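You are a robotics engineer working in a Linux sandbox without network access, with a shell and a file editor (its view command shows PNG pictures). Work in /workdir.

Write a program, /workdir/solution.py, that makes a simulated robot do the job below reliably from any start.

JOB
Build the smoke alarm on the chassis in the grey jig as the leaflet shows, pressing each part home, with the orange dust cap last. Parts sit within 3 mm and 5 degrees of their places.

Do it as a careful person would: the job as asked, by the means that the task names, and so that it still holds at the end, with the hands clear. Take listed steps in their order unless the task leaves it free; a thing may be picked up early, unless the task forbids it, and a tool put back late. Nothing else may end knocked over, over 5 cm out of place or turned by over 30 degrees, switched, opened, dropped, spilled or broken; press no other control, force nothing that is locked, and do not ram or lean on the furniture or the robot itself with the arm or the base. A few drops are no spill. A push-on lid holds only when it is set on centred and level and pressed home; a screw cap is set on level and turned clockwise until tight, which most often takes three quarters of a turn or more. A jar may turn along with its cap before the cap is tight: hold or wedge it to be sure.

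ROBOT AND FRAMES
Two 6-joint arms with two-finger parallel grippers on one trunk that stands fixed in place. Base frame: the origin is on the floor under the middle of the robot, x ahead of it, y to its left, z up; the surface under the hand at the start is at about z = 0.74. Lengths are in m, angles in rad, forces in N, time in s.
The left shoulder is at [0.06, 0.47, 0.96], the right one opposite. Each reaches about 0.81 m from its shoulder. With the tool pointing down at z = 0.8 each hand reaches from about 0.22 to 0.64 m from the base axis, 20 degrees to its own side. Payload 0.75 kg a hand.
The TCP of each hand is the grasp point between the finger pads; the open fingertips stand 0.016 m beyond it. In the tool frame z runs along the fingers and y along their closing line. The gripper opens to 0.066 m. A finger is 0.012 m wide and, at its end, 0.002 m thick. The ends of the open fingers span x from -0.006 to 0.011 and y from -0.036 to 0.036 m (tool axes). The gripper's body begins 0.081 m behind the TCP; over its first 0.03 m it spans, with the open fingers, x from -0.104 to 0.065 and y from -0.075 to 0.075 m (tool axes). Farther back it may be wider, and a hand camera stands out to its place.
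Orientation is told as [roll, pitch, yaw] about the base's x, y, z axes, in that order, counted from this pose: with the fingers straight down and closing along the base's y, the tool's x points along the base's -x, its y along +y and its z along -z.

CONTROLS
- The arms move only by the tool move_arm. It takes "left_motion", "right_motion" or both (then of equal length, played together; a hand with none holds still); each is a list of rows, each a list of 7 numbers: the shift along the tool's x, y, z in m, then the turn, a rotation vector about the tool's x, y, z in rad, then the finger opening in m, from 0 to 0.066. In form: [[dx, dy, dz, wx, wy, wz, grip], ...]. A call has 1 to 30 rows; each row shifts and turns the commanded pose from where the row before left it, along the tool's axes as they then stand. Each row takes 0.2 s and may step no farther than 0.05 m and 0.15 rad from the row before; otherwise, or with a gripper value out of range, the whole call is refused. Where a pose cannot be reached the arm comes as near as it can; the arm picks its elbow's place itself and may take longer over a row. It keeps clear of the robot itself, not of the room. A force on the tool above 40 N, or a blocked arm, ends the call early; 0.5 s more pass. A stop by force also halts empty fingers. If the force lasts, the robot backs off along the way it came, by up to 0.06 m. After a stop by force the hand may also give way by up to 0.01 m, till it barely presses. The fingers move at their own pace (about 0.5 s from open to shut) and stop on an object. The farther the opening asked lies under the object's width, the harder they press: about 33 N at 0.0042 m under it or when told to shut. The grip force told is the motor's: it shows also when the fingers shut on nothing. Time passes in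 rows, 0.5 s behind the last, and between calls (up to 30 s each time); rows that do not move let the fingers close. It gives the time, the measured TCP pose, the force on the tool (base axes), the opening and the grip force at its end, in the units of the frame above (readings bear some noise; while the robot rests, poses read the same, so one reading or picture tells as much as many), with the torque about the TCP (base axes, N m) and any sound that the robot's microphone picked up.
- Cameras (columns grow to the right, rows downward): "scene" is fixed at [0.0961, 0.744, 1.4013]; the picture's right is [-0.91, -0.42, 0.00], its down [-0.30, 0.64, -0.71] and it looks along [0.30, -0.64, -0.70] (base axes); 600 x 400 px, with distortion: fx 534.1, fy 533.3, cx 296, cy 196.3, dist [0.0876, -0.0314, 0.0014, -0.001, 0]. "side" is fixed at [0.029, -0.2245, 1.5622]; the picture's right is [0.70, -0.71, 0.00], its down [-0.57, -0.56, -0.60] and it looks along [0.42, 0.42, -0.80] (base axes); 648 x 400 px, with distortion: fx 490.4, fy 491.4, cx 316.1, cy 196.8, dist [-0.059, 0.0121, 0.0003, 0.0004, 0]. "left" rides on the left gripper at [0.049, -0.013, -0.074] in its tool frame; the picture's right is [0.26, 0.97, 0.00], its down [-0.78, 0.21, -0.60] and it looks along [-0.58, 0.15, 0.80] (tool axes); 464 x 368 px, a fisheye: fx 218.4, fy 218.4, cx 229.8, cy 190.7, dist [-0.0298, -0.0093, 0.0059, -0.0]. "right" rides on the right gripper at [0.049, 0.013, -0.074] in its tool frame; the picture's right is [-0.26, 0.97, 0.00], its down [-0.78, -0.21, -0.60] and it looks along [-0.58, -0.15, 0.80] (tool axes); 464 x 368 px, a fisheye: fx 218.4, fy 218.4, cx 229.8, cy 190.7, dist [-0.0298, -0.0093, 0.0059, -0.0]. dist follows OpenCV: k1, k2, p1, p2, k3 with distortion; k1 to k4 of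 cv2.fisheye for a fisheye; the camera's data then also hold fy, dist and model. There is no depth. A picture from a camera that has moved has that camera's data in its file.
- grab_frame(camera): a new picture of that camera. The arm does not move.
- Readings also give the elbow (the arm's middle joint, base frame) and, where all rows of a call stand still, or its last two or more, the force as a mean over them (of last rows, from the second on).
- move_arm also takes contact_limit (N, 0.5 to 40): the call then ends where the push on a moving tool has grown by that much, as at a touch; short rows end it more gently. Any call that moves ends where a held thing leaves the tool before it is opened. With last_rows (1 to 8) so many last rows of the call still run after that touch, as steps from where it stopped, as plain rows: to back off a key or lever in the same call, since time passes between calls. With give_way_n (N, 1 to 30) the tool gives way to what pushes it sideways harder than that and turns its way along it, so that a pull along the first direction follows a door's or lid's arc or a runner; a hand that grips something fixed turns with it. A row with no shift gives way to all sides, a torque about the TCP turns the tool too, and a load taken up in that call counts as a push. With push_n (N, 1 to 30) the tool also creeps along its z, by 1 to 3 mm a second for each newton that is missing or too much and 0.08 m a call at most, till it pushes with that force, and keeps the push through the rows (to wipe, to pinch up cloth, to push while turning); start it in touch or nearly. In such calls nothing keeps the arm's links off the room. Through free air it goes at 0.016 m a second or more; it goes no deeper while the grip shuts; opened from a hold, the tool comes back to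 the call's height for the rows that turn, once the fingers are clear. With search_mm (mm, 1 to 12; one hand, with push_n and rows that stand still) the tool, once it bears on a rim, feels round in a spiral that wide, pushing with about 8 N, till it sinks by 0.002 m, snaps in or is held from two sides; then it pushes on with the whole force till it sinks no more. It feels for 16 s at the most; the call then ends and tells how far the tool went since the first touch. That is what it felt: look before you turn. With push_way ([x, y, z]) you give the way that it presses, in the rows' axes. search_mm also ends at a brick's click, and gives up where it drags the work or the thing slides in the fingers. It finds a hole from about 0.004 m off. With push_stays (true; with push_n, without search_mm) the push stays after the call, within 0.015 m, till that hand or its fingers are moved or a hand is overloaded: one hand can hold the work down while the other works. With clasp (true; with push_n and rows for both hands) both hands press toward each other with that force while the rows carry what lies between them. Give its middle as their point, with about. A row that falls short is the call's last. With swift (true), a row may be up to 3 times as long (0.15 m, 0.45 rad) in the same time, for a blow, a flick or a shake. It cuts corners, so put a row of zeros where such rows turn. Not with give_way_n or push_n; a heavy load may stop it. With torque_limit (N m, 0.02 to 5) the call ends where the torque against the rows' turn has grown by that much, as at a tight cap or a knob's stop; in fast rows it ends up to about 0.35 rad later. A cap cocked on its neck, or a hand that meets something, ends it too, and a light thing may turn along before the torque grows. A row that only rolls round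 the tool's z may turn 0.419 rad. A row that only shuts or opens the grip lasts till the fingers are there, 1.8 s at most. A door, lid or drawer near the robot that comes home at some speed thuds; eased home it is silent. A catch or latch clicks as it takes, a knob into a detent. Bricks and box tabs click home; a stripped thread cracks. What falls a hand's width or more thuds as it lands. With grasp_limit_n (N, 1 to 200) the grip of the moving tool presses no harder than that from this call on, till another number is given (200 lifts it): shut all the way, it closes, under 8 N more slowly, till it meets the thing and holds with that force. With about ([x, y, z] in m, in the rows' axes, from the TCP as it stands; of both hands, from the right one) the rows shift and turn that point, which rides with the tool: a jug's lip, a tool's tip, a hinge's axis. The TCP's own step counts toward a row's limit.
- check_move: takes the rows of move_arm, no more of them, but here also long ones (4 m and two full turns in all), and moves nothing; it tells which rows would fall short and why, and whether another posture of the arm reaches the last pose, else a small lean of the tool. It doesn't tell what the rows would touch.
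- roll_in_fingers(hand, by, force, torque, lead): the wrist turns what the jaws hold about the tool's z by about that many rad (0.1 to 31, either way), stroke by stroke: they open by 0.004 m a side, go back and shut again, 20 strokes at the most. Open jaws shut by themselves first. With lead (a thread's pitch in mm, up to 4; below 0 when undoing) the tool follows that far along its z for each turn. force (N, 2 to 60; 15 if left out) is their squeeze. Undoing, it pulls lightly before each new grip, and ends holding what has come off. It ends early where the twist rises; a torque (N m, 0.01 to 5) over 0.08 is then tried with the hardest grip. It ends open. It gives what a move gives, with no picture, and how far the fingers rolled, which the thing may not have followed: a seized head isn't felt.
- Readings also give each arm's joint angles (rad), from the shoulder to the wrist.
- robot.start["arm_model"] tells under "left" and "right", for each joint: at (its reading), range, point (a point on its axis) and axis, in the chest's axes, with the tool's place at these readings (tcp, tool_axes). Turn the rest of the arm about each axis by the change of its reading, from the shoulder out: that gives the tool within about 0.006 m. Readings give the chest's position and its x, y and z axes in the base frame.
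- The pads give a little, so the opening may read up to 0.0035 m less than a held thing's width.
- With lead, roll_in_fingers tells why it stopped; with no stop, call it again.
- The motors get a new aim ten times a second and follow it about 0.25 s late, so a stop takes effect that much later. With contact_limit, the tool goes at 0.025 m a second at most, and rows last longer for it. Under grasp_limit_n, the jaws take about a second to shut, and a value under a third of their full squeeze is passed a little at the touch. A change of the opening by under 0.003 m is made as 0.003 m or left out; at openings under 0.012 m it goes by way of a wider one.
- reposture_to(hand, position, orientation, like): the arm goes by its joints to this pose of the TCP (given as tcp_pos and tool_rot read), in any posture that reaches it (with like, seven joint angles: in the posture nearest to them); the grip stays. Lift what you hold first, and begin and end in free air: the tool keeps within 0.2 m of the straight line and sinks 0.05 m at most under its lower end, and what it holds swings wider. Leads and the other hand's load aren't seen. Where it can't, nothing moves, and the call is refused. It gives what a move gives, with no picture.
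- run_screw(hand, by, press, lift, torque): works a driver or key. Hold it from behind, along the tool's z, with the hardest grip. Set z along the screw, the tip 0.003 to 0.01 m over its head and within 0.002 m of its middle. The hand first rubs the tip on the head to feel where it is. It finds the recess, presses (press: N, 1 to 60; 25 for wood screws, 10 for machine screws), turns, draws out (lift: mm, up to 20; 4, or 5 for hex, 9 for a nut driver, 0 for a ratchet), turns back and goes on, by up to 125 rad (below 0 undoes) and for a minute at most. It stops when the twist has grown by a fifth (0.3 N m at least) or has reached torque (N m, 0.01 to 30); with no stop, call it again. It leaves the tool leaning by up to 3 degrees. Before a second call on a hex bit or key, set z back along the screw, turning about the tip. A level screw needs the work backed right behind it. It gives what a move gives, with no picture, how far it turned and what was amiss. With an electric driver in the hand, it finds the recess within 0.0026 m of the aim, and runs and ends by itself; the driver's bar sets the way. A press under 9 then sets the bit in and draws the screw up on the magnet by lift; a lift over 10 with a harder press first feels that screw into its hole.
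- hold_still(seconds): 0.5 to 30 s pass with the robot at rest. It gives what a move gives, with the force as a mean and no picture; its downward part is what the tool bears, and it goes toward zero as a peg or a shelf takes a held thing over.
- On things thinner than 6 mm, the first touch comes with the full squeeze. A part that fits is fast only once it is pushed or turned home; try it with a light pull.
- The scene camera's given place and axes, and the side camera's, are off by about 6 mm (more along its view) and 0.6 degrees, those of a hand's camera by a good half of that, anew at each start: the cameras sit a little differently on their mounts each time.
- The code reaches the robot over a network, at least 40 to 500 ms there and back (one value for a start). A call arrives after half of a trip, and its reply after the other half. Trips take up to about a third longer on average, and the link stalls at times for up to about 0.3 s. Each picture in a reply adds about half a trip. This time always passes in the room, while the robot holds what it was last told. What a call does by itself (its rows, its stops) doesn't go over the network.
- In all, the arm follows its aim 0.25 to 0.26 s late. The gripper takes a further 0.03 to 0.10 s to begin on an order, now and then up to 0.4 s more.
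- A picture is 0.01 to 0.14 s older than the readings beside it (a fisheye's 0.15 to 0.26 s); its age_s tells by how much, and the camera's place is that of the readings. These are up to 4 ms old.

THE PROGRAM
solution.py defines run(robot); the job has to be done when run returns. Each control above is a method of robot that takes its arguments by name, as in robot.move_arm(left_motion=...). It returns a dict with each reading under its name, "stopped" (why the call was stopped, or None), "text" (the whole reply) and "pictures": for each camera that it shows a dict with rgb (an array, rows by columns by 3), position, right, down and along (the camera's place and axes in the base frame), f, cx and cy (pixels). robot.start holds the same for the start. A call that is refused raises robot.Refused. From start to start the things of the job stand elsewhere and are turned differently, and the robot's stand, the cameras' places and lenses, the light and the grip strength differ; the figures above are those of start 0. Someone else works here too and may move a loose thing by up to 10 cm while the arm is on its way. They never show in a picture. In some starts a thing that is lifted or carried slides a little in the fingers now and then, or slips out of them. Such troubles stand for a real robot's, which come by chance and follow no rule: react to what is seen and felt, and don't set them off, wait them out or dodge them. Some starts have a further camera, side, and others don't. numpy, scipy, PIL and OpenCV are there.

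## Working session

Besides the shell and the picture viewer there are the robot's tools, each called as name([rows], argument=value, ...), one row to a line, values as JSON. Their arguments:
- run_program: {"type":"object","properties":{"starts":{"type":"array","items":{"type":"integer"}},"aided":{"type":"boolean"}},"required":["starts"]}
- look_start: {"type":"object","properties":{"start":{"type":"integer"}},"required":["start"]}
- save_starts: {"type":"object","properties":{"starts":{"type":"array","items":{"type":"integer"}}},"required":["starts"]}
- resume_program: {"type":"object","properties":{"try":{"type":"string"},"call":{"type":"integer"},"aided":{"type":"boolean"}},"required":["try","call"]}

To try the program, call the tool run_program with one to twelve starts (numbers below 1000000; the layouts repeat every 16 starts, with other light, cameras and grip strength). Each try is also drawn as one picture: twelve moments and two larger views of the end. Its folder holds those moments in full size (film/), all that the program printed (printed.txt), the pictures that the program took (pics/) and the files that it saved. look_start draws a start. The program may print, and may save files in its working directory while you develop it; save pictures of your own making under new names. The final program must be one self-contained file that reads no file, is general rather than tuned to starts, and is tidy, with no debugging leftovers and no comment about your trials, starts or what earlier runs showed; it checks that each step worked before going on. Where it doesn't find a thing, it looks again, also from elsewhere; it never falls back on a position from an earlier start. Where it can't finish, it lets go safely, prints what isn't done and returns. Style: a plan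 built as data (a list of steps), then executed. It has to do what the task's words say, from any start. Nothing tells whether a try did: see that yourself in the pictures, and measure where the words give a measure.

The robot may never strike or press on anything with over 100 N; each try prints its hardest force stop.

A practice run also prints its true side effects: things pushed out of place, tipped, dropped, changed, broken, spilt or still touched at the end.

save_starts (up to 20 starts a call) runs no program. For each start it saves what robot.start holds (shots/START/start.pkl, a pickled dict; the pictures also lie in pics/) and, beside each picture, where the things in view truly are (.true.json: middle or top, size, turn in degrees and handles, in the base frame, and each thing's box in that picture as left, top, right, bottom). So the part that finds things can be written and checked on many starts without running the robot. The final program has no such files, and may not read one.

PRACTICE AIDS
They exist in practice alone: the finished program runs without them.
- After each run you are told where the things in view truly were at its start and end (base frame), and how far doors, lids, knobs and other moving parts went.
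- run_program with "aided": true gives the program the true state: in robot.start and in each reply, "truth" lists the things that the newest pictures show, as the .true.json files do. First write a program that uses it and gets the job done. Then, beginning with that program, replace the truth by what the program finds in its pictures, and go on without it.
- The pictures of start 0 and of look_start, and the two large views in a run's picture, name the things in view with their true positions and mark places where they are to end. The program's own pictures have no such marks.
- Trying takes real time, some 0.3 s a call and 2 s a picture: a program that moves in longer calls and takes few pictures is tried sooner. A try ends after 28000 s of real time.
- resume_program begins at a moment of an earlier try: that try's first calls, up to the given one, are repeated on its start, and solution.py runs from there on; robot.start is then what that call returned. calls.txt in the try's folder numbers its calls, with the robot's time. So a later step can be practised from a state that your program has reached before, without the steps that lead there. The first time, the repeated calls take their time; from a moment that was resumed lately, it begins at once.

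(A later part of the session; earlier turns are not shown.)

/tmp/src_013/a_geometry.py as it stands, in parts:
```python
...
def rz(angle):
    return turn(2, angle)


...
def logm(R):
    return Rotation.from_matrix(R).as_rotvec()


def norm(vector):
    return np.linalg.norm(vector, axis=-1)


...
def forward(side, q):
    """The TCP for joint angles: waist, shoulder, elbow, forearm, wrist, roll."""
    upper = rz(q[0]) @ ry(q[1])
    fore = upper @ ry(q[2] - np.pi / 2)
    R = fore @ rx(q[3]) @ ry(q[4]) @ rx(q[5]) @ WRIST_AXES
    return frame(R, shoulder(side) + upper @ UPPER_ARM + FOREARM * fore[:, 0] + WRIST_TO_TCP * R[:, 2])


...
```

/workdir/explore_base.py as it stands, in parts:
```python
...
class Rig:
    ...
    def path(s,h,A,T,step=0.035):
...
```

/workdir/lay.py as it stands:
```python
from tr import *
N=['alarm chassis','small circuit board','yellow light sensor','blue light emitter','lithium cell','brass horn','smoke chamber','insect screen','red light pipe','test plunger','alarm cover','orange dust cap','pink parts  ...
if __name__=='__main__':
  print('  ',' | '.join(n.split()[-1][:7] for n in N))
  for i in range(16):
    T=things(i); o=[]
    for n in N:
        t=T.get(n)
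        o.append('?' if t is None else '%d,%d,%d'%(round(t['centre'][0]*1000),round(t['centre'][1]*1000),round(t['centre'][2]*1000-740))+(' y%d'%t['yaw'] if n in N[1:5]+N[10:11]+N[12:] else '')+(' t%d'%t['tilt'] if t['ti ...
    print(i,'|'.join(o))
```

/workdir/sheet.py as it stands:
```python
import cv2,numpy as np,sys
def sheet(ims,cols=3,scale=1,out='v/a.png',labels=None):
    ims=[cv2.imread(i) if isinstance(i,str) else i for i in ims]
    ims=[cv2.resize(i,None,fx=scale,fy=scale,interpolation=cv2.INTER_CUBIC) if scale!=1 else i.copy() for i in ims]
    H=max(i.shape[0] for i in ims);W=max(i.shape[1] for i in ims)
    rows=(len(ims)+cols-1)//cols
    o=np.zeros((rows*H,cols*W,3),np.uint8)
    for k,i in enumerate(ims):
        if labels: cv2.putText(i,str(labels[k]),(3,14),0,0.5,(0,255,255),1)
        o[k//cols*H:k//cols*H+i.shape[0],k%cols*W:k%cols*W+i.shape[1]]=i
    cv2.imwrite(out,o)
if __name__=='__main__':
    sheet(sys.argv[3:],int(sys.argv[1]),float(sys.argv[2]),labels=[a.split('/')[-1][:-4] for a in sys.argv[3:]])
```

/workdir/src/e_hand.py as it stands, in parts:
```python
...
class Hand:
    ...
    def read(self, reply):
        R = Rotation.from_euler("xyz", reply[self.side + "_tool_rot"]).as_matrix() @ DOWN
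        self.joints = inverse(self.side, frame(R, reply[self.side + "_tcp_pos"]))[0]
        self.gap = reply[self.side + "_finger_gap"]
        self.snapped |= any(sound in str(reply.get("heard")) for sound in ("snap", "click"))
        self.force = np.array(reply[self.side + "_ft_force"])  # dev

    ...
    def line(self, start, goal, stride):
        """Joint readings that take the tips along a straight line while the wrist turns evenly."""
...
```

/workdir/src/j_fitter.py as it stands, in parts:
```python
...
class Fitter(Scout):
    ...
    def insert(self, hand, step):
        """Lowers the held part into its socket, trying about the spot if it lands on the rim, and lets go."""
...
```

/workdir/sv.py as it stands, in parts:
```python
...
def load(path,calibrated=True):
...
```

```bash
cd /workdir && cat src/j_fitter.py; cat x0.py x5.py build.py; ls; ls runs | tail -20
```

```text
from i_scout import *  # dev

# ---------------------------------------------------------------- the plan


@dataclass
class Step:
    """One part to fit, with its lengths in mm.

    The seat is in the carrier's frame. The part meets its socket `travel` above the seat and is above
    all that it goes over from `clear` on. It is pressed at `top`, by fingertips `straddle` apart.
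    """
    kind: Kind
    carrier: Kind
    seat: tuple
    travel: float
    clear: float
    top: tuple
    straddle: float = 0
    lying: bool = False
    pressed_in_hand: bool = True

    def __post_init__(self):
        self.seat = frame(rx(-np.pi / 2 * self.lying), np.array(self.seat) * MM)
        self.travel, self.clear, self.straddle = self.travel * MM, self.clear * MM, self.straddle * MM
        self.top = np.array(self.top) * MM


PLAN = [
    Step(BOARD, CHASSIS, (0, 0, 20.6), travel=9, clear=9, top=(0, 0, 5.5), pressed_in_hand=False),
    Step(SENSOR, BOARD, (0, -6.74, 1.6), travel=4, clear=4, top=(0, 0, 16)),
    Step(EMITTER, BOARD, (0, 6.74, 1.6), travel=4, clear=14, top=(0, 0, 16)),
    Step(CELL, BOARD, (-30.2, 0, 10.7), travel=9, clear=12, top=(0, -8, 0), lying=True),
    Step(HORN, BOARD, (30.3, 0, 1.6), travel=4, clear=4, top=(0, 0, 14)),
    Step(CHAMBER, BOARD, (0, 0, 1.6), travel=4, clear=17, top=(0, 0, 25.7)),
    Step(SCREEN, CHAMBER, (0, 0, 1.6), travel=24.5, clear=24.5, top=(0, 0, 19), straddle=34.5),
    Step(PIPE, CHASSIS, (19.55, -33.85, 17.9), travel=11.5, clear=11.5, top=(0, 0, 31)),
    Step(PLUNGER, CHASSIS, (-19.55, -33.85, 17.9), travel=11.5, clear=11.5, top=(0, 0, 32)),
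    Step(COVER, CHASSIS, (0, 0, 17.4), travel=7, clear=33, top=(0, 0, 49)),
    Step(CAP, COVER, (0, 0, 30), travel=19, clear=19, top=(0, 0, 20.8)),
]

# ---------------------------------------------------------------- taking parts and fitting them

SLIDE = spread([MM, 0.15 * MM, MM], [1, 4, 1])
AIMS = np.array([(0, 0), (0, 0), (0.9, 0), (-0.9, 0), (0, 0.9), (0, -0.9)]) * MM


class Fitter(Scout):
    def __init__(self, robot):
        super().__init__(robot, [step.kind for step in PLAN])
        self.shunned, self.pressed, self.misses = [], False, 0

    def seat(self, step):
        return self.things[step.carrier].pose @ step.seat

    def offset(self, step):
        """The part's shift from its seat in the base's axes, and the angle between them."""
        pose, seat = self.things[step.kind].world_pose(), self.seat(step)
        angle = norm(logm(step.kind.alike(pose)[:, :3, :3] @ seat[:3, :3].T)).min()
        return pose[:3, 3] - seat[:3, 3], angle_between(pose[:3, 2], seat[:3, 2]) if step.kind.round else angle

    def sits(self, step, slack=1.0):
        """Whether the part is in its socket, though perhaps not yet home."""
        if self.things[step.kind].pose is None:
            return False
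        shift, angle = self.offset(step)
        return norm(shift[:2]) < 2.5 * MM * slack and abs(shift[2]) < 5 * MM * slack and angle < 8 * DEG * slack

    # Taking and setting down

    def pick(self, part, transfer):
        hand, pinch = transfer.hand, transfer.pinch

        def aim(height=0.0):
            return raised(part.pose @ transfer.grasp, height)

        def watch():
            if not hand.look().observe(part, self.near(part.middle)):
                raise Setback(f"the {part.name} is not where it was")

        hand.grip = pinch.opening
        top = apply(part.pose, part.kind.points)[:, 2].max() - aim()[2, 3]
        self.travel(hand, aim(top + 0.025))
        watch()
        hand.steer(aim(top + 0.006))
        watch()
        self.shunned.append(aim())
        hand.arrive(aim(), 1.2 * MM)
        hand.look().observe(part, self.near(part.middle))
        hand.arrive(aim(), 1.2 * MM)
        hand.set_grip(0)
        trace("gripped", hand.gap / MM, "hand in part", (inv(part.pose) @ hand.pose())[:3, 3] / MM, (aim()[:3, 3] - hand.pose()[:3, 3]) / MM, "lean", lean_of(hand.pose()) / DEG)  # dev
        hand.pinch = pinch
        if not hand.grips():
            raise Setback(f"the fingers missed the {part.name}")
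        hand.take(part)
        hand.look().observe(part, self.near(hand.pose()[:3, 3]))
        hand.go(raised(hand.pose(), 0.03), stride=0.01)
        self.gauge(hand, SLIDE)
        self.shunned.pop()

    def gauge(self, hand, leeway):
        """Measures how the part lies in the fingers."""
        part, view = hand.held, hand.look()
        hand.check_grip()
        for slide in hand.in_camera(leeway), hand.in_camera(12 * SLIDE):
            fit = view.match(part, self.near(hand.pose()[:3, 3]), slide)
            if fit.edges >= 0.6 and fit.colour > 0.3:
                self.belief.widen(part, slide)
                view.accept(part, fit)
                trace("in hand", apply(hand.in_hand(), hand.pinch.point) / MM, hand.in_hand()[:3, 2], hand.gap / MM); trace_truth(self, part)  # dev
                return
        raise Setback(f"the {part.name} has turned in the fingers")

    def has_slid(self, hand, view):
        """Whether the picture suggests that the part has moved in the fingers."""
        part = hand.held
        hand.check_grip()
        fit = view.match(part, self.near(hand.pose()[:3, 3]), hand.in_camera(SLIDE))
        before, after = (view.lens.project(apply(T, part.kind.points)) for T in (part.pose, fit.pose))
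        trace("SLID?", np.median(norm(after - before)), fit.edges)  # dev
        return np.median(norm(after - before)) > 2.5 or fit.edges < 0.4

    def gauge_again(self, hand):
        """Measures the part in the fingers over a plain patch of the table."""
        spots = self.free_spots(0.03)
        poses = frame(hand.pose()[:3, :3], spots + 0.045 * UP)
        sight = hand.pose()[:3, 3] - hand.camera()[:3, 3]
        poses[:, :2, 3] += sight[:2] / sight[2] * 0.053
        cost = posture_cost(hand, poses, self.relief(), OPEN) + 10 * norm(spots - hand.pose()[:3, 3])
        if np.isfinite(cost).any():
            self.travel(hand, poses[cost.argmin()])
        self.gauge(hand, 4 * SLIDE)

    def release(self, hand):
        part = hand.held
        hand.let_go(spread(MM, 2))
        hand.set_grip(hand.pinch.width + RELEASE)
        top = apply(part.pose, part.kind.points)[:, 2].max()
        hand.go(raised(hand.pose(), max(top - hand.pose()[2, 3], 0) + 0.02), stride=0.008, free=False)

    def put_down(self, hand, stops):
        """Sets the held part down at the easiest of the stops."""
        stops = np.concatenate([hand.held.kind.alike(stop) for stop in stops])
        cost = posture_cost(hand, hand.pose_for(stops), self.relief(), hand.pinch.width + RELEASE)
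        if not cost.min() < 50:
            raise Setback(f"there is no place for the {hand.held.name}")
        stop = stops[cost.argmin()]
        self.travel(hand, raised(hand.pose_for(stop), 0.02))
        with contextlib.suppress(Setback):
            if self.has_slid(hand, hand.look()):
                self.gauge(hand, 4 * SLIDE)
        hand.go(raised(hand.pose_for(stop), 0.006), stride=0.008)
        hand.steer(raised(hand.pose_for(stop), -MM), hand.in_hand()[:3, 3], free=False)
        self.release(hand)

    def free_spots(self, radius, without=None):
        """Places on the table near the chassis with nothing within the radius."""
        bare = cv2.erode(self.open_table.astype(np.uint8), disc(radius / PITCH / 2 + 2)) > 0
        spots = GRID[::6, ::6][bare[::6, ::6]]
        spots = spots[(np.abs(spots - (0.42, self.base.middle[1], TABLE)) < (0.16, 0.24, 1)).all(1)]
        return spots[self.relief(without).height(spots, int(radius / MM)) < TABLE + MM]

    def stops(self, part, downs):
        """Poses on free patches of the table where the part could be taken anew."""
        kind, spots = part.kind, self.free_spots(part.kind.radius + 0.018, part)
        chosen = list(spots[np.argsort(norm(spots - (0.33, 0, TABLE)))[:1]])
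        while 0 < len(chosen) < min(9, len(spots)):
            chosen.append(spots[norm(spots[:, None] - chosen).min(1).argmax()])
        return [kind.resting(np.array(down), yaw, spot) for spot in chosen for down in set(map(tuple, downs))
                for yaw in ([0] if kind.round and down[2] else np.arange(0, 360, 22.5) * DEG)]

    def fetch(self, step):
        """Picks the part up, and sets it down again at a stop if it cannot go in as it is held."""
        part = self.things[step.kind]
        stops = self.stops(part, [part.nearest_rest()[0], part.kind.rests[0], STANDING])
        transfer = plan_transfer(self.hands, part, self.seat(step), stops, self.relief(part), self.shunned)
        if transfer is None:
            raise Setback(f"no hand can take the {part.name}")
        self.pick(part, transfer)
        if transfer.stop is not None:
            self.put_down(transfer.hand, [transfer.stop])

    # Fitting

    def insert(self, hand, step):
        """Lowers the held part into its socket, trying about the spot if it lands on the rim, and lets go."""
        seats = step.kind.alike(self.seat(step))
        cost = fitting_cost(hand, hand.pose_for(seats), self.relief(), hand.pinch)
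        trace("fitting cost", cost.min(), "lean", lean_of(hand.pose_for(seats[cost.argmin()])) / DEG)  # dev
        if not cost.min() < 100:
            raise Setback(f"the {step.kind.name} cannot go in as it is held")
        spin = inv(self.seat(step)) @ seats[cost.argmin()]

        def aim(height, aside=(0, 0)):
            return shifted(hand.pose_for(self.seat(step) @ spin), (*aside, height))

        def foot():
            return hand.in_hand()[:3, 3]

        def watch():
            self.observe_alarm(view := hand.look(), self.base.middle)
            hand.check_grip()
            trace("OFFSET", self.offset(step)[0] / MM, self.offset(step)[1] / DEG, hand.snapped); trace_truth(self, hand.held)  # dev
            return view

        aside = AIMS[self.misses % len(AIMS)]
        self.travel(hand, aim(step.clear + 0.02))
        if self.has_slid(hand, watch()):
            self.gauge_again(hand)
            self.travel(hand, aim(step.clear + 0.02))
            watch()
        hand.steer(aim(step.clear + 0.009), foot())
        watch()
        height = step.travel + 5 * MM
        for _ in range(7):
            hand.steer(aim(height, aside), foot())
            self.has_slid(hand, watch())  # dev
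            shift, angle = self.offset(step)
            if norm(shift[:2] - aside) < 0.5 * MM and shift[2] < step.travel + 4.5 * MM and angle < 2 * DEG:
                break
            height = np.clip(shift[2] - 0.8 * MM, step.travel + 1.5 * MM, step.travel + 4 * MM)
        trace("DESCEND", aside / MM)  # dev
        hand.nudge(aim(step.travel - 4 * MM, aside), foot(), free=False)
        watch()
        if self.offset(step)[0][2] < max(step.travel - 1.5 * MM, 5.5 * MM):
            hand.nudge(raised(hand.pose(), -self.offset(step)[0][2] - 2 * MM), foot(), free=False)
            watch()  # dev
            for force in (10, 22) if step.pressed_in_hand else (4,):
                if not hand.snapped:
                    hand.press(force, foot())
            self.has_slid(hand, watch())  # dev
            if hand.snapped or self.offset(step)[0][2] < max(3 * MM, step.travel - 3 * MM):
                self.pressed = False
                return self.release(hand)
        self.misses += 1
        hand.go(raised(hand.pose(), step.clear + 0.015 - self.offset(step)[0][2]), stride=0.006, free=False)
        self.gauge_again(hand)

    def press_home(self, step):
        """Presses on the part with the fingertips, harder and harder until it snaps."""
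        part = self.things[step.kind]
        spin, lean = np.meshgrid(np.arange(0, 360, 15) * DEG, np.arange(-30, 31, 5) * DEG)
        poses = frame(rz(spin) @ ry(lean) @ DOWN, apply(part.pose, step.top) + 2 * MM * UP).reshape(-1, 4, 4)
        relief = self.relief(part)
        cost = np.array([posture_cost(hand, poses, relief, step.straddle) + 3 * (lean.ravel() / 0.3) ** 2
                         + 0.2 * norm(hand.solve(poses)[0] - hand.joints) for hand in self.hands])
        index, best = np.unravel_index(cost.argmin(), cost.shape)
        hand = self.hands[index]

        def aim(height):
            return frame(poses[best, :3, :3], apply(part.pose, step.top) + height * UP)

        hand.grip = step.straddle
        self.travel(hand, aim(0.016))
        self.observe_alarm(hand.look(), self.base.middle)
        hand.arrive(aim(0.008), 0.8 * MM)
        hand.nudge(aim(-0.002), free=False)
        self.pressed = True
        for force in (14, 22, 30):
            if not hand.snapped:
                hand.press(force)
                trace("tip at", (hand.pose()[:3, 3] - aim(0)[:3, 3]) / MM, hand.snapped)  # dev
        hand.go(raised(hand.pose(), 0.03), stride=0.01, free=False)

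    def settle(self, step):
        """Notes the part as fast, and takes its exact place if others go on it."""
        part, seats = self.things[step.kind], step.kind.alike(self.seat(step))
        part.fitted = True
        part.tie(self.things[step.carrier], seats[0], spread([0.6 * MM, 0.6 * MM, 0.2 * MM], [0.2, 0.2, 1.5]))

    def recover(self):
        """Gets the hands clear, and sets down what one of them still holds."""
        for hand in self.hands:
            if hand in self.parked:
                continue
            hand.set_grip(hand.grip)
            if hand.held and not hand.grips():
                hand.let_go(spread(8 * MM, 20))
            if not hand.held and hand.grip == 0 and hand.gap > 2 * MM:
                hand.set_grip(hand.gap + RELEASE)
            hand.go(raised(hand.pose(), max(TABLE + 0.07 - hand.pose()[2, 3], 0.01)), stride=0.01, free=False)
            if hand.held:
                self.put_down(hand, self.stops(hand.held, hand.held.kind.rests[:2]))

    def advance(self, step):
        """Makes the one move that the part's state calls for."""
        part = self.things[step.kind]
        if part.holder:
            return self.insert(part.holder, step)
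        self.find(part)
        if self.sits(step) and not self.pressed:
            return self.press_home(step)
        if not self.is_home(step):
            for hand in self.hands:
                hand.snapped = False
            self.fetch(step)

    def is_home(self, step):
        if self.pressed and self.sits(step): return True  # dev
        return (any(hand.snapped for hand in self.hands) and not self.things[step.kind].holder
                and self.sits(step, slack=1.6))

    def fit(self, step):
        self.shunned, self.pressed, self.misses = [], False, 0
        for hand in self.hands:
            hand.snapped = False
        self.persist(lambda: self.advance(step), lambda: self.is_home(step), 14)
        self.settle(step)
        trace("DONE", step.kind.name, [hand.snapped for hand in self.hands]); trace_truth(self, self.things[step.kind])  # dev

    def persist(self, move, done, tries):
        """Repeats a move until it has done its work, recovering from each setback."""
        reason = "it took too many moves"
        for _ in range(tries):
            try:
                move()
            except Setback as setback:
                reason = setback
                trace("SETBACK", setback)  # dev
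                with contextlib.suppress(Setback):
                    self.recover()
            if done():
                return
        raise Setback(reason)

    def withdraw(self):
        """Leaves the hands empty and clear."""
        with contextlib.suppress(Setback):
            if any(hand.held for hand in self.hands):
                self.recover()
        for hand in self.hands:
            with contextlib.suppress(Setback):
                if hand.held:
                    self.release(hand)
                self.park(hand)


def run(robot):
    robot = Spy(robot)  # dev
    fitter = Fitter(robot)
    try:
        fitter.persist(fitter.survey, lambda: fitter.open_table is not None, 3)
        for step in dev_plan(fitter, PLAN): dev_fit(fitter, step)  # dev
        if False:  # dev
            for step in PLAN:
                fitter.fit(step)
    except Setback as reason:
        print(f"Stopped, because {reason}. Not fitted:", ", ".join(p.name for p in fitter.parts if not p.fitted))
    fitter.withdraw()
    trace_end()  # dev
NAMES={BOARD:'small circuit board',SENSOR:'yellow light sensor',EMITTER:'blue light emitter',CELL:'lithium cell',HORN:'brass horn',CHAMBER:'smoke chamber',SCREEN:'insect screen',PIPE:'red light pipe',PLUNGER:'test plunger',COVER:'alarm cover',CAP:'orange dust cap',CHASSIS:'alarm chassis'}
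class Spy:
    "keeps the truth that comes with replies"
    def __init__(s,robot): s.r=robot; s.start=robot.start; s.truth={}; s.note(robot.start); s.Refused=robot.Refused
    def note(s,r):
        for t in r.get('truth') or []: s.truth[t['name']]=t
        return r
    def __getattr__(s,k): return lambda **kw: s.note(getattr(s.r,k)(**kw))
NAMES[HOLDER]='pink parts holder'; NAMES[REST]='pink board rest'
def trace_truth(job,part):
    T=job.hands[0].robot.truth; t=T.get(NAMES[part.kind]); c=T.get('alarm chassis'); P=part.world_pose(); mid=apply(P,part.kind.middle)
    if not(t and c): return trace('est',part.name,(mid-TABLE*UP)/MM,P[:3,2])
    off=job.base.pose[:3,3]-c['centre']; off[2]=0
    trace('  truth' if part.holder else 'TRUTH',part.name,(np.array(t['centre'])-TABLE*UP)/MM,t['yaw'],t['tilt'],'est-truth',((mid-off-t['centre'])/MM).round(1),'z axis',P[:3,2])
def trace_survey(job,views):
    pack=lambda v:dict(side=v.hand.side,rgb=v.rgb,joints=v.joints,gap=OPEN,stated=v.stated); R=job.hands[0].robot
    pickle.dump(dict(start={k:v for k,v in R.start.items() if k!='truth'},views=[pack(v) for v in views],extra=[],hands={h.side:(h.errors,h.mount,h.fingers.pose) for h in job.hands},cov=job.belief.covariance,base=job.base.pose,truth=R.truth),open('survey.pkl','wb'))
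COVERS=[(0.559, 0.332), (0.501, 0.235), (0.454, 0.165), (0.464, 0.299), (0.505, 0.164), (0.475, 0.271), (0.423, 0.304), (0.52, 0.26), (0.577, 0.119), (0.522, 0.134), (0.59, 0.214), (0.547, 0.242), (0.544, 0.36), (0.528, 0.314), (0.563, 0.219), (0.503, 0.245)]
SUB={}
def dev_plan(job,plan):
    t=job.hands[0].robot.truth.get('alarm cover')
    if not t: return plan
    lay=int(norm(np.array(COVERS)-t['centre'][:2]).argmin())
    return [plan[i] for i in SUB.get(lay,range(len(plan)))]
def dev_fit(job,step):
    try: job.fit(step)
    except Setback as e:
        if not SUB: raise
        print('FAILED',step.kind.name,e); job.withdraw()

SUB.update({1:[0,3,4,5,6],3:[0,4,5,6,3],4:[7,8,9,10],13:[9,10],11:[0,2,1],15:[8,7,9,10]})
"python build.py [final | experiment.py]"
import glob,sys,re
final=sys.argv[1:]==['final']
out=[]
for f in sorted(glob.glob('/workdir/src/?_*.py')):
    L=[l for l in open(f) if not(l.startswith('from ') and l.rstrip().endswith('# dev')) and not(final and l.rstrip().endswith('# dev'))]
    out.append(''.join(L).strip('\n'))
if not final:
    out.append(open('/workdir/dev.py').read())
    for f in sys.argv[1:]: out.append(open(f).read())
open('/workdir/solution.py','w').write('\n\n\n'.join(out).rstrip('\n')+'\n')
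build.py
cal.py
cam.py
dev.py
ex1.py
ex2.py
ex3.py
ex4.py
explore_base.py
fT.pkl
ffit.py
ffit2.py
fits
fp.json
fz.py
geo.py
kin.py
lay.py
models0.py
models1.py
mont.py
o1.txt
o2.txt
obs.pkl
obs.py
par_board.json
par_chassis.json
par_cover.json
pics
pv.py
ren.py
runs
sheet.py
shots
show.py
solution.py
src
start0
sv.py
t1.py
t10.py
t11.py
t12.py
t13.py
t14.py
t15.py
t16.py
t17.py
t18.py
t19.py
t2.py
t20.py
t21.py
t22.py
t3.py
t4.py
t5.py
t6.py
t7.py
t8.py
t9.py
tg.sh
tq.sh
tr.py
trace.txt
v
x0.py
x1.py
x2.py
x3.py
x4.py
x5.py
010_start8
011_start8
012_start16
012_start17
012_start18
012_start19
012_start20
012_start21
012_start24
012_start25
013_start17
013_start19
014_start17
015_start17
016_start17
016_start19
016_start20
016_start27
016_start29
016_start31
```

```bash
cd /workdir && cat dev.py tq.sh tg.sh pv.py; ls runs/016_start27 runs/016_start27/fits | head -40; python lay.py
```

```text
import pickle, time, os
class _T:
    f=None; n=0; t=0; views=[]; moves=[]; shots=[]; c0=time.process_time(); save=True
def _fmt(a):
    if isinstance(a,(float,np.floating)): return ('%.2f'%a).rstrip('0').rstrip('.')
    if isinstance(a,np.ndarray) and a.ndim==0: return _fmt(float(a))
    if isinstance(a,(list,tuple,np.ndarray)): return '['+' '.join(_fmt(x) for x in a)+']'
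    return str(a)
def trace(*a):
    if _T.f is None: _T.f=open('trace.txt','w')
    print('%d|%.0f|%.0f'%(_T.n,_T.t,time.process_time()-_T.c0),*map(_fmt,a),file=_T.f,flush=True)
def trace_view(view):
    _T.n+=1; view.n=_T.n
def trace_fit(view,thing,matcher,fit,expected,pixels,others=(),doubt=None):
    _T.shots.append(dict(n=view.n,name=thing.name,held=bool(thing.holder),expected=expected,doubt=doubt,pose=fit.pose,camera=view.camera,gap=view.hand.gap,side=view.hand.side,fingers=view.hand.fingers.pose,edges=fit.edges,colour=fit.colour,others=[(o.name,view.pose_of(o)) for o in others if o is not thing and view.sees(o)]))
    d=step_to(fit.pose,expected,apply(expected,thing.kind.middle)); R=view.camera[:3,:3]
    trace('  fit',view.n,thing.name,'held' if thing.holder else '','px',pixels,'e',fit.edges,'c',fit.colour,'d',(R@d[:3]/MM).round(1),(R@d[3:]/DEG).round(1))
    if _T.save and hasattr(matcher,'adapted'):
        P=100*matcher.paint(matcher.drawn(fit.pose),2,0.2)**(1/GAMMA)
        os.makedirs('fits',exist_ok=True)
        cv2.imwrite('fits/%03d_%s.jpg'%(view.n,thing.name.split()[-1]),np.clip(np.hstack([matcher.real,P])[:,:,::-1]*1.25,0,255).astype(np.uint8),[1,92])
def trace_move(hand,before,path,command,heading,stopped,free):
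    d=step_to(hand.pose(),hand.pose(path[-1]),hand.pose()[:3,3])
    _T.moves.append(dict(side=hand.side,before=before,goal=path[-1],c0=command[0],c1=command[-1],heading=heading,after=hand.joints,n=len(path),stopped=stopped,free=free,force=hand.force,held=hand.held and hand.held.name))
    trace('    mv',hand.side[0],len(path),((hand.pose()[:3,3]-TABLE*UP)/MM).round(1),'err',(d[:3]/MM).round(1),(d[3:]/DEG).round(1),'F',hand.force)
def trace_reply(reply):
    _T.t=reply['time_s']; e=extra(reply)
    if e: trace('REPLY',e[:300])
def extra(reply):
    return ' / '.join(l for l in reply['text'].split('\n') if l and not l.startswith(('time_s','left_','right_','chest','left joints','right joints','truth','stops so far')))
def trace_end():
    pickle.dump(_T.moves,open('moves.pkl','wb')); pickle.dump(_T.shots,open('fits.pkl','wb'))
#!/bin/bash
# tq.sh run_start from to [pattern] [width]
awk -F'|' -v a=$2 -v b=$3 '$1>=a&&$1<=b' runs/$1/trace.txt | grep -E "${4:-plan|gripped|in hand|fitting cost|OFFSET|DESCEND|press|tip at|TRUTH|DONE|SETBACK|REPLY|RIVAL|search}" | sed 's/^\([0-9]*\)|[0-9]*|[0-9]*/\1/' | cut -c1-${5:-130}
#!/bin/bash
# tg.sh run_start pattern [width]
grep -E "$2" runs/$1/trace.txt | cut -c1-${3:-170}
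"pv.py run n n n : the program's pictures by their trace number"
import sys,glob,cv2
from sheet import sheet
F=[f for f in sorted(glob.glob(f'runs/{sys.argv[1]}/pics/*.png'),key=lambda f:int(f.split('/')[-1].split('_')[0])) if not f.split('/')[-1].startswith('000') and ('left' in f or 'right' in f)]
N=[int(a) for a in sys.argv[2:]]
sheet([cv2.convertScaleAbs(cv2.imread(F[n-1]),alpha=1.3) for n in N],3,1,labels=N)
runs/016_start27:
calls.txt
film
film.png
fits
fits.pkl
moves.pkl
pics
printed.txt
solution.py
survey.pkl
trace.txt

runs/016_start27/fits:
001_fingers.jpg
002_fingers.jpg
003_fingers.jpg
004_fingers.jpg
005_fingers.jpg
006_fingers.jpg
016_chassis.jpg
017_chassis.jpg
018_chassis.jpg
019_chassis.jpg
020_chassis.jpg
021_chassis.jpg
022_chassis.jpg
023_chassis.jpg
025_board.jpg
026_board.jpg
027_board.jpg
028_board.jpg
029_board.jpg
030_board.jpg
031_board.jpg
032_board.jpg
033_board.jpg
034_board.jpg
035_board.jpg
036_board.jpg
   chassis | board | sensor | emitter | cell | horn | chamber | screen | pipe | plunger | cover | cap | holder | rest
0 520,140,18|339,327,21 y-125 t21|617,16,4 y-122 t90|640,128,4 y-4 t90|413,134,8 y162|352,65,7|319,134,13|487,-67,15|418,-73,21|561,250,16|559,332,24 y-91|451,286,10|448,-42,7 y-90|316,306,7 y-94
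1 470,90,18|349,-43,22 y-154 t5|414,-142,4 y-172 t90|274,-4,6 y-14 t90|572,-53,8 y172|353,148,7|473,-13,19|451,-83,15|363,-105,21|358,116,16|501,235,24 y-119|349,227,10|392,-72,7 y-87|275,220,7 y-90
2 470,-10,18|348,13,7 y161|601,69,4 y-77 t90|403,-221,9 y-12 t141|585,-72,8 y-30|595,-145,7|272,-161,19|321,-105,15|351,-184,21|600,-211,16|454,165,24 y-171|345,149,10|382,-154,7 y-93|275,120,7 y-90
3 520,140,18|596,382,7 y-22|500,1,10 y12 t90|300,-70,4 y-42 t90|374,-92,11 y136 t121|635,151,7|445,-41,19|377,-3,15|410,-46,21|616,-84,16|464,299,24 y81|326,162,10|440,-15,7 y-90|325,270,7 y-90
4 520,-60,18|343,7,15 y-76 t11|409,-127,4 y142 t90|309,-100,4 y30 t90|543,-232,14 y-13|553,59,7|604,150,13|611,-170,9|410,-246,21|395,201,16|505,164,24 y-89|442,51,10|440,-215,7 y-90|329,68,7 y-86
5 ?|282,258,21 y-109|374,186,4 y36 t90|561,27,4 y20 t90|350,61,8 y-17|326,-8,13|277,-109,19|444,-149,9|360,-96,21|391,-67,22|475,271,24 y28|288,119,10|390,-65,7 y-90|282,257,7 y-109
6 470,90,18|324,24,11 y-12 t6|457,-40,10 y164 t90|550,-8,4 y28 t90|471,1,15 y0 t2|359,107,7|435,-155,13|546,-111,9|360,-96,21|494,-108,22|423,304,24 y-82|373,182,10|390,-65,7 y-90|275,220,7 y-90
7 470,90,18|292,177,18 y157 t15|510,-18,4 y96 t90|281,54,4 y106 t90|289,-74,14 y-77|567,133,7|360,-115,19|343,82,9|303,-106,21|473,-89,16|520,260,24 y-66|384,333,10|332,-75,7 y-90|261,206,7 y-53
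8 520,-60,18|307,-42,7 y-97|299,-206,4 y99 t90|387,-35,4 y148 t90|380,-313,8 y89 t91|326,-136,8 t91|414,22,13|632,-163,9|422,-230,21|397,-93,16|577,119,24 y178|395,96,10|455,-202,7 y-96|325,70,7 y-90
9 520,-60,18|346,-25,7 y162|429,-307,4 y-55 t90|372,-126,4 y142 t90|685,-217,8 y77|329,-190,13|288,-134,13|358,-296,12 t9|410,-246,21|426,66,16|522,134,24 y64|338,190,10|440,-215,7 y-90|325,70,7 y-90
10 520,40,18|326,193,18 y18 t15|286,-89,4 y133 t90|269,-176,4 y14 t90|546,-58,14 y121|618,75,7|312,53,13|408,67,9|410,-146,21|375,-159,22|590,214,24 y-89|436,227,10|440,-115,7 y-90|291,184,7 y-102
11 470,90,18|361,302,7 y97|236,113,4 y38 t90|337,198,4 y124 t90|373,123,8 y-81|564,156,7|581,40,13|496,-142,13 t13|390,-99,21|320,118,16|547,242,24 y-86|306,56,10|421,-68,7 y-91|275,220,7 y-90
12 520,140,18|313,281,21 y-80|372,93,4 y174 t90|294,-3,4 y-126 t90|297,139,8 y21|517,54,10 t37|489,252,13|562,-88,13 t11|417,-49,21|416,384,16|544,360,24 y10|407,230,10|447,-18,7 y-90|313,280,7 y-80
13 520,140,18|342,131,7 y173|419,124,4 y-101 t90|419,302,4 y-99 t90|281,-40,8 y41|434,-104,7|603,-74,13|411,15,15|410,-46,21|436,225,16|528,314,24 y147|364,375,10|440,-15,7 y-90|325,270,7 y-90
14 520,40,18|281,216,20 y96 t17|324,-15,4 y-64 t90|383,76,4 y-34 t90|380,-109,14 y-65 t119|532,-154,13|604,-153,13|391,13,9|407,-155,21|414,-182,22|563,219,24 y-10|380,208,10|434,-122,7 y-85|289,180,7 y-98
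15 470,90,18|374,331,7 y87|547,-86,10 y93 t90|530,-57,10 y-64 t90|566,106,8 y-3|258,49,7|558,53,13|326,34,9|406,-105,21|357,141,16|503,245,24 y-52|381,216,10|437,-75,7 y-91|275,220,7 y-90
```

```bash
cd /workdir && ./tq.sh 016_start19 0 75 'plan|gripped|in hand|fitting cost|OFFSET|truth|DESCEND|press|tip at|TRUTH|DONE|SETBACK|REPLY' 120 | head -70; echo; ./tq.sh 016_start17 0 45 'OFFSET|DESCEND|press|tip at|TRUTH|DONE|SETBACK|REPLY' 120
```

```text
25 TRUTH circuit board [596 382 7] -22 0 est-truth [-3.2 1.9 0.3] z axis [0 -0 1]
25 plan circuit board left cost 1.41 0.75 via False
28 gripped 38.2 hand in part [-30.52 -0.84 8.69] [0.6 0.68 -0.69] lean 14.32
30 in hand [-0.18 -0.07 0.95] [-0.25 0 -0.97] 38.2
30   truth circuit board [593 381 35] -22 0 est-truth [-3.5 1.1 0.3] z axis [0.01 0 1]
30 fitting cost 0.6 lean 14.12
31 OFFSET [0.47 -0.13 27.39] 0.7 False
31   truth circuit board [521 140 55] -90 1 est-truth [-0.4 0.5 0.1] z axis [0.01 -0.01 1]
32 OFFSET [4.35 -2.54 22.62] 0.84 False
32   truth circuit board [525 138 49] -90 1 est-truth [-0.7 0.1 1.3] z axis [-0.01 0 1]
33 OFFSET [-0.11 -2.37 16.31] 0.37 False
33   truth circuit board [520 138 43] -90 0 est-truth [0 0.3 1] z axis [0.01 0 1]
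34 OFFSET [-0.81 0.84 12.95] 0.94 False
34   truth circuit board [520 141 40] -90 1 est-truth [-0.6 0.5 0.6] z axis [0.02 -0.01 1]
35 OFFSET [2.81 -0.29 12.43] 0.15 False
35   truth circuit board [523 140 39] -90 0 est-truth [-0.1 0.4 1.1] z axis [0 -0 1]
36 OFFSET [1.3 0.77 11.86] 0.56 False
36   truth circuit board [522 141 39] -90 1 est-truth [-0.6 0.4 0.5] z axis [0.01 -0.01 1]
37 OFFSET [0.35 0.74 11.57] 0.79 False
37   truth circuit board [521 141 38] -90 1 est-truth [-0.5 0.4 1.3] z axis [0.01 -0.01 1]
38 OFFSET [1.97 -0.32 12.02] 0.36 False
38   truth circuit board [521 140 39] -90 1 est-truth [1.1 0.4 0.7] z axis [0.01 -0 1]
39 OFFSET [-0.07 -0.35 11.78] 0.75 False
39   truth circuit board [520 140 38] -90 1 est-truth [0.1 0.3 1.5] z axis [0.01 -0 1]
39 DESCEND [0 0]
40 OFFSET [-0.67 -0.29 6.49] 1.04 False
40   truth circuit board [520 140 33] -90 1 est-truth [-0.5 0.4 1.2] z axis [0.02 -0.01 1]
41 OFFSET [1.14 -1.78 3.93] 0.41 False
41   truth circuit board [522 138 31] -90 0 est-truth [0.3 -0.1 0.6] z axis [0.01 -0 1]
41 press 4 [4.8 -4 7.6]
42 OFFSET [1.14 -1.12 3.26] 1.52 False
42   truth circuit board [522 139 31] -91 1 est-truth [0.2 0.5 -0.1] z axis [-0 -0.01 1]
44 TRUTH circuit board [521 139 30] -91 3 est-truth [0.1 0.3 1.1] z axis [-0.06 -0 1]
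45 press 14 [-1.9 1.7 16.3]
45 tip at [-1.33 1.22 -1.66] False
45 press 22 [-0.2 0.6 21.6]
45 tip at [-1.51 0.7 -1.55] False
45 press 30 [0.5 -1.4 30.8]
45 tip at [-5.92 1.13 -6.05] False
45 DONE circuit board [False False]
45 TRUTH circuit board [521 140 30] -94 3 est-truth [-0.9 0.7 -2.3] z axis [0 0 1]
47 TRUTH horn [635 151 7] -180 0 est-truth [-0.7 1.3 -0] z axis [0 -0 1]
47 plan horn left cost 2.29 1.04 via False
50 gripped 14.1 hand in part [2.19 -0.54 6.61] [-1.27 0.3 -0.41] lean 23.1
52 in hand [0.1 0.07 -2.82] [-0.4 0 -0.92] 14.1
52   truth horn [638 149 41] 180 1 est-truth [0 1.2 -0.3] z axis [0.01 0 1]
52 fitting cost 7.42 lean 23.6
53 OFFSET [0.18 1.09 22.1] 0.33 False
53   truth horn [517 111 53] 165 1 est-truth [2.4 0.1 -1.5] z axis [0 0 1]
54 OFFSET [0.54 -0.77 13.41] 0.41 False
54   truth horn [518 109 44] 161 1 est-truth [1.7 0.2 -0.9] z axis [-0 0 1]
55 OFFSET [0.56 0.63 9.3] 0.55 False
55   truth horn [517 111 40] 161 1 est-truth [2.6 -0.4 -0.8] z axis [-0 -0 1]
56 OFFSET [1.34 1.77 7.59] 0.26 False
56   truth horn [518 112 39] 161 2 est-truth [2.2 -0.3 -1.4] z axis [-0.01 -0.01 1]
57 OFFSET [-0.03 1.53 5.84] 0.61 False
57   truth horn [517 111 37] 161 1 est-truth [1.7 0.4 -1] z axis [-0.01 -0.01 1]
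58 OFFSET [0.53 0.92 4.99] 0.34 False
58   truth horn [518 111 36] 161 2 est-truth [1.2 -0.2 -0.7] z axis [-0.02 -0.01 1]
59 OFFSET [0.07 -0.34 5.32] 0.32 False
59   truth horn [517 110 37] 161 2 est-truth [1.6 -0.4 -1.2] z axis [-0.02 -0.01 1]
59 DESCEND [0 0]
60 OFFSET [0.86 -0.24 1.11] 0.35 False
60   truth horn [517 110 32] 161 2 est-truth [2.2 -0.4 -0.4] z axis [-0.02 -0.02 1]
61 OFFSET [2.23 -0.99 0.55] 0.12 False
61   truth horn [519 109 32] 161 2 est-truth [1.5 -0.2 -0.8] z axis [-0.03 -0.01 1]
61 press 10 [3.7 -2.1 9.6]
61 press 22 [10.3 -7.1 17.6]
62 OFFSET [-0.18 0.24 -0.95] 1.65 False
62   truth horn [517 110 31] 161 2 est-truth [1.2 0.2 -1.3] z axis [0 -0.01 1]

25 TRUTH circuit board [349 -43 22] -154 5 est-truth [0.6 -0.6 1.8] z axis [-0.09 0.02 1]
31 OFFSET [1.08 0.12 30.03] 0.51 False
32 OFFSET [-0.43 1.67 19.17] 0.28 False
33 OFFSET [-1.53 1.35 13.31] 0.5 False
34 OFFSET [0.21 1.42 11.44] 0.09 False
35 OFFSET [0.07 1.45 9.94] 0.15 False
36 OFFSET [0.84 -0.86 11.79] 0.47 False
37 OFFSET [-2.13 1.17 9.57] 0.68 False
38 OFFSET [1.65 -0.38 11.28] 0.31 False
39 OFFSET [-1.47 2.29 8.85] 0.85 False
39 DESCEND [0 0]
40 OFFSET [-1.19 0.4 4.95] 0.54 False
41 OFFSET [-0.13 -0.13 2.01] 0.22 False
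41 press 4 [-3.7 2.7 4.9]
42 OFFSET [0 0.26 1.86] 0.28 False
44 TRUTH circuit board [469 90 29] -90 0 est-truth [0.6 0.5 1.2] z axis [0.02 -0.02 1]
45 REPLY heard: snap
45 press 14 [-2.6 2.3 15.9]
45 tip at [-0.74 -0.59 -3.46] True
45 DONE circuit board [True False]
45 TRUTH circuit board [470 90 27] -90 0 est-truth [0 0.6 0.7] z axis [0 -0 1]
```

```bash
cd /workdir && ls shots | wc -l; python - <<'E'
import json,glob
f=sorted(glob.glob('shots/0/pics/*.true.json'))[0]
d=json.load(open(f)); print(type(d), d.keys() if isinstance(d,dict) else len(d))
L=d if isinstance(d,list) else d[list(d)[0]]
print(set(k for t in L for k in t)); print([t['name'] for t in L])
import pickle,numpy as np
F=[]
for r in glob.glob('runs/01[36]_*/moves.pkl'):
    if '27' in r: continue
    for m in pickle.load(open(r,'rb')):
        if m['free'] and not m['stopped']: F.append(np.r_[m['force'],np.linalg.norm(m['force'])])
F=np.array(F); print(len(F), np.percentile(F,[0.1,1,50,99,99.9,100],axis=0).round(1))
E
```

```text
16
<class 'dict'> dict_keys(['time_s', 'things'])Traceback (most recent call last):
  File "<stdin>", line 5, in <module>
TypeError: 'float' object is not iterable
```

```bash
cd /workdir && cat t11.py; cat > t23.py <<'E'
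import pickle,glob,numpy as np,cv2
np.set_printoptions(precision=1,suppress=True,linewidth=150)
D=[[] for _ in range(6)]
for r in sorted(glob.glob('runs/01[36]_*/moves.pkl')):
    if '27' in r: continue
    last={}
    for m in pickle.load(open(r,'rb')):
        s=m['side']; h=last.setdefault(s,np.zeros(6)); want=m['goal']-m['before']; got=m['after']-m['before']
        if m['free'] and not m['stopped'] and np.abs(want).max()<0.05:
            for j in range(6):
                D[j].append((want[j]*1e3,got[j]*1e3,(m['c1'][j]-m['c0'][j])*1e3,m['heading'][j],h[j]))
        last[s]=np.where(np.abs(got)>4e-4,np.sign(got),h)
img=np.full((800,1200,3),255,np.uint8)
for j in range(6):
    A=np.array(D[j]); ox,oy=200+400*(j%3),200+400*(j//3)
    cv2.line(img,(ox-195,oy),(ox+195,oy),(0,0,0)); cv2.line(img,(ox,oy-195),(ox,oy+195),(0,0,0)); cv2.line(img,(ox-195,oy+195),(ox+195,oy-195),(180,180,180))
    for k in range(-30,31,10): cv2.line(img,(ox+6*k,oy-4),(ox+6*k,oy+4),(0,0,0)); cv2.line(img,(ox-4,oy+6*k),(ox+4,oy+6*k),(0,0,0))
    for w,g,c,hd,h in A:
        if abs(w)<32 and abs(g)<32: cv2.circle(img,(int(ox+6*w),int(oy-6*g)),2,(0,150,0) if hd==h else (0,0,220) if hd else (200,0,0),-1)
    cv2.putText(img,str(j),(ox-180,oy-170),0,0.8,(0,0,0))
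    for name,k in (('same',(A[:,3]==A[:,4])),('rev',(A[:,3]==-A[:,4])&(A[:,3]!=0)),('still',A[:,3]==0)):
        e=(A[k,1]-A[k,0])*np.where(A[k,3],A[k,3],1); print(j,name,k.sum(),'mean %.1f sd %.1f'%(e.mean(),e.std()) if k.sum() else '')
cv2.imwrite('v/a.png',img)
E
python t23.py
```

```text
import pickle,sys,numpy as np,glob
sys.path.insert(0,'src')
from a_geometry import *
np.set_printoptions(precision=1,suppress=True,linewidth=190,sign=' ')
M=pickle.load(open(f'runs/{sys.argv[1]}/moves.pkl','rb'))
f=lambda v:' '.join('%5.1f'%x for x in v*1e3)
for a,m in list(zip(M,M[1:]))[int(sys.argv[2]):int(sys.argv[3])]:
    R=rz(m['goal'][0]).T; P=lambda q:R@(forward(m['side'],q)@frame(p=(0,0,.016)))[:3,3]
    print('want',f(m['goal']-m['before']),'|cmd',f(m['c1']-m['c0']),'|got',f(m['after']-m['before']),'|want',f(P(m['goal'])-P(m['before'])),'err',f(P(m['after'])-P(m['goal'])),'creep',f(P(m['before'])-P(a['after'])))
print(m['goal'])
0 same 196 mean -0.1 sd 1.8
0 rev 200 mean -1.2 sd 1.4
0 still 125 mean 0.2 sd 1.1
1 same 276 mean 0.1 sd 3.7
1 rev 202 mean -0.2 sd 2.6
1 still 43 mean 0.6 sd 1.7
2 same 63 mean 1.1 sd 4.9
2 rev 42 mean -1.2 sd 6.3
2 still 416 mean 0.3 sd 4.3
3 same 166 mean 1.4 sd 4.9
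3 rev 291 mean 1.0 sd 4.0
3 still 64 mean -0.3 sd 3.4
4 same 287 mean 0.4 sd 5.1
4 rev 214 mean 1.1 sd 5.7
4 still 20 mean -0.7 sd 4.3
5 same 227 mean 2.0 sd 5.4
5 rev 242 mean -0.5 sd 4.7
5 still 52 mean 0.1 sd 2.8
```

View /workdir/v/a.png

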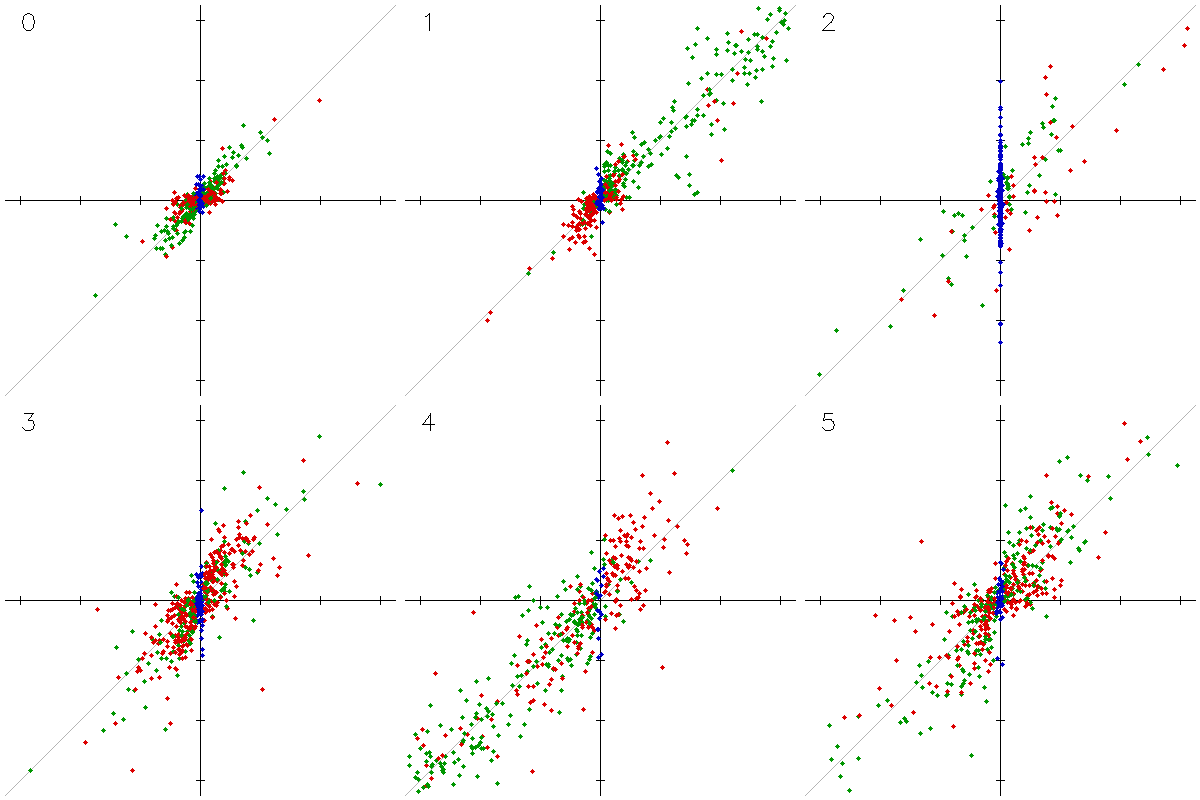

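```bash
cd /workdir && cat > t24.py <<'E'
import pickle,glob,numpy as np,sys
sys.path.insert(0,'src')
from a_geometry import *
np.set_printoptions(precision=2,suppress=True,linewidth=150)
E=[];P=[];C=[];CP=[]
for r in sorted(glob.glob('runs/01[36]_*/moves.pkl')):
    if '27' in r: continue
    M=pickle.load(open(r,'rb'))
    for a,m in zip(M,M[1:]):
        want=m['goal']-m['before']
        if m['free'] and not m['stopped'] and np.abs(want).max()<0.05 and m['heading'][2]==0:
            E.append((m['after']-m['goal'])*1e3)
            A,B=forward(m['side'],m['after']),forward(m['side'],m['goal']); R=rz(m['goal'][0]).T
            P.append(np.r_[R@(A[:3,3]-B[:3,3]),R@logm(A[:3,:3]@B[:3,:3].T)]*1e3)
            d=m['before']-a['after']
            if a['side']==m['side'] and 0<np.abs(d).max()<0.05:
                C.append(d*1e3); A,B=forward(m['side'],m['before']),forward(m['side'],a['after'])
                CP.append(np.r_[R@(A[:3,3]-B[:3,3]),R@logm(A[:3,:3]@B[:3,:3].T)]*1e3)
E=np.array(E);P=np.array(P);C=np.array(C);CP=np.array(CP)
print(np.corrcoef(E.T)); print('pose err sd',P.std(0)); print(np.corrcoef(P.T))
print('reply vs picture joints',C.mean(0),C.std(0),'pose',CP.mean(0),CP.std(0)); print(np.corrcoef(C.T))
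E
python t24.py; grep -n "" runs/016_start17/calls.txt | sed -n 60,66p | cut -c1-200; ls runs/016_start17/pics | sed -n 20,26p; python -c "
import json,glob
print(open(sorted(glob.glob('runs/016_start17/pics/0*left.json'))[5]).read()[:700])"
```

```text
[[ 1.    0.05  0.02 -0.15  0.05  0.25]
 [ 0.05  1.   -0.5  -0.07  0.51  0.01]
 [ 0.02 -0.5   1.   -0.03 -0.41 -0.01]
 [-0.15 -0.07 -0.03  1.    0.06 -0.71]
 [ 0.05  0.51 -0.41  0.06  1.   -0.07]
 [ 0.25  0.01 -0.01 -0.71 -0.07  1.  ]]
pose err sd [1.38 0.85 1.37 2.65 6.14 3.42]
[[ 1.   -0.03  0.72  0.08 -0.9  -0.11]
 [-0.03  1.    0.01  0.45  0.01  0.21]
 [ 0.72  0.01  1.    0.1  -0.71 -0.11]
 [ 0.08  0.45  0.1   1.   -0.08 -0.07]
 [-0.9   0.01 -0.71 -0.08  1.    0.09]
 [-0.11  0.21 -0.11 -0.07  0.09  1.  ]]
reply vs picture joints [-0.16  0.11  0.1   0.4   0.24 -0.41] [0.6  1.15 2.25 1.53 1.82 1.6 ] pose [-0.08 -0.   -0.08  0.33  0.39  0.08] [0.31 0.28 0.17 1.07 1.13 0.67]
[[ 1.    0.1  -0.09 -0.46  0.14  0.68]
 [ 0.1   1.   -0.95  0.15  0.73 -0.01]
 [-0.09 -0.95  1.   -0.2  -0.79  0.04]
 [-0.46  0.15 -0.2   1.    0.19 -0.82]
 [ 0.14  0.73 -0.79  0.19  1.   -0.  ]
 [ 0.68 -0.01  0.04 -0.82 -0.    1.  ]]
60:60 154.5 s grab_frame
61:61 157.4 s move_arm
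62:62 157.5 s grab_frame
63:63 159.5 s move_arm
64:64 159.6 s grab_frame
65:65 161.4 s move_arm
66:66 161.6 s grab_frame
017_right.png
019_left.json
019_left.png
022_left.json
022_left.png
024_left.json
024_left.png
{"position": [0.5235, 0.3539, 1.0317], "right": [0.0121, 0.9996, -0.0256], "down": [0.7262, 0.0088, 0.6875], "along": [0.6874, -0.0269, -0.7257], "f": 218.4, "cx": 229.8, "cy": 190.7, "fy": 218.4, "dist": [-0.0298, -0.0093, 0.0059, -0.0], "model": "fisheye", "age_s": 0.163}
```

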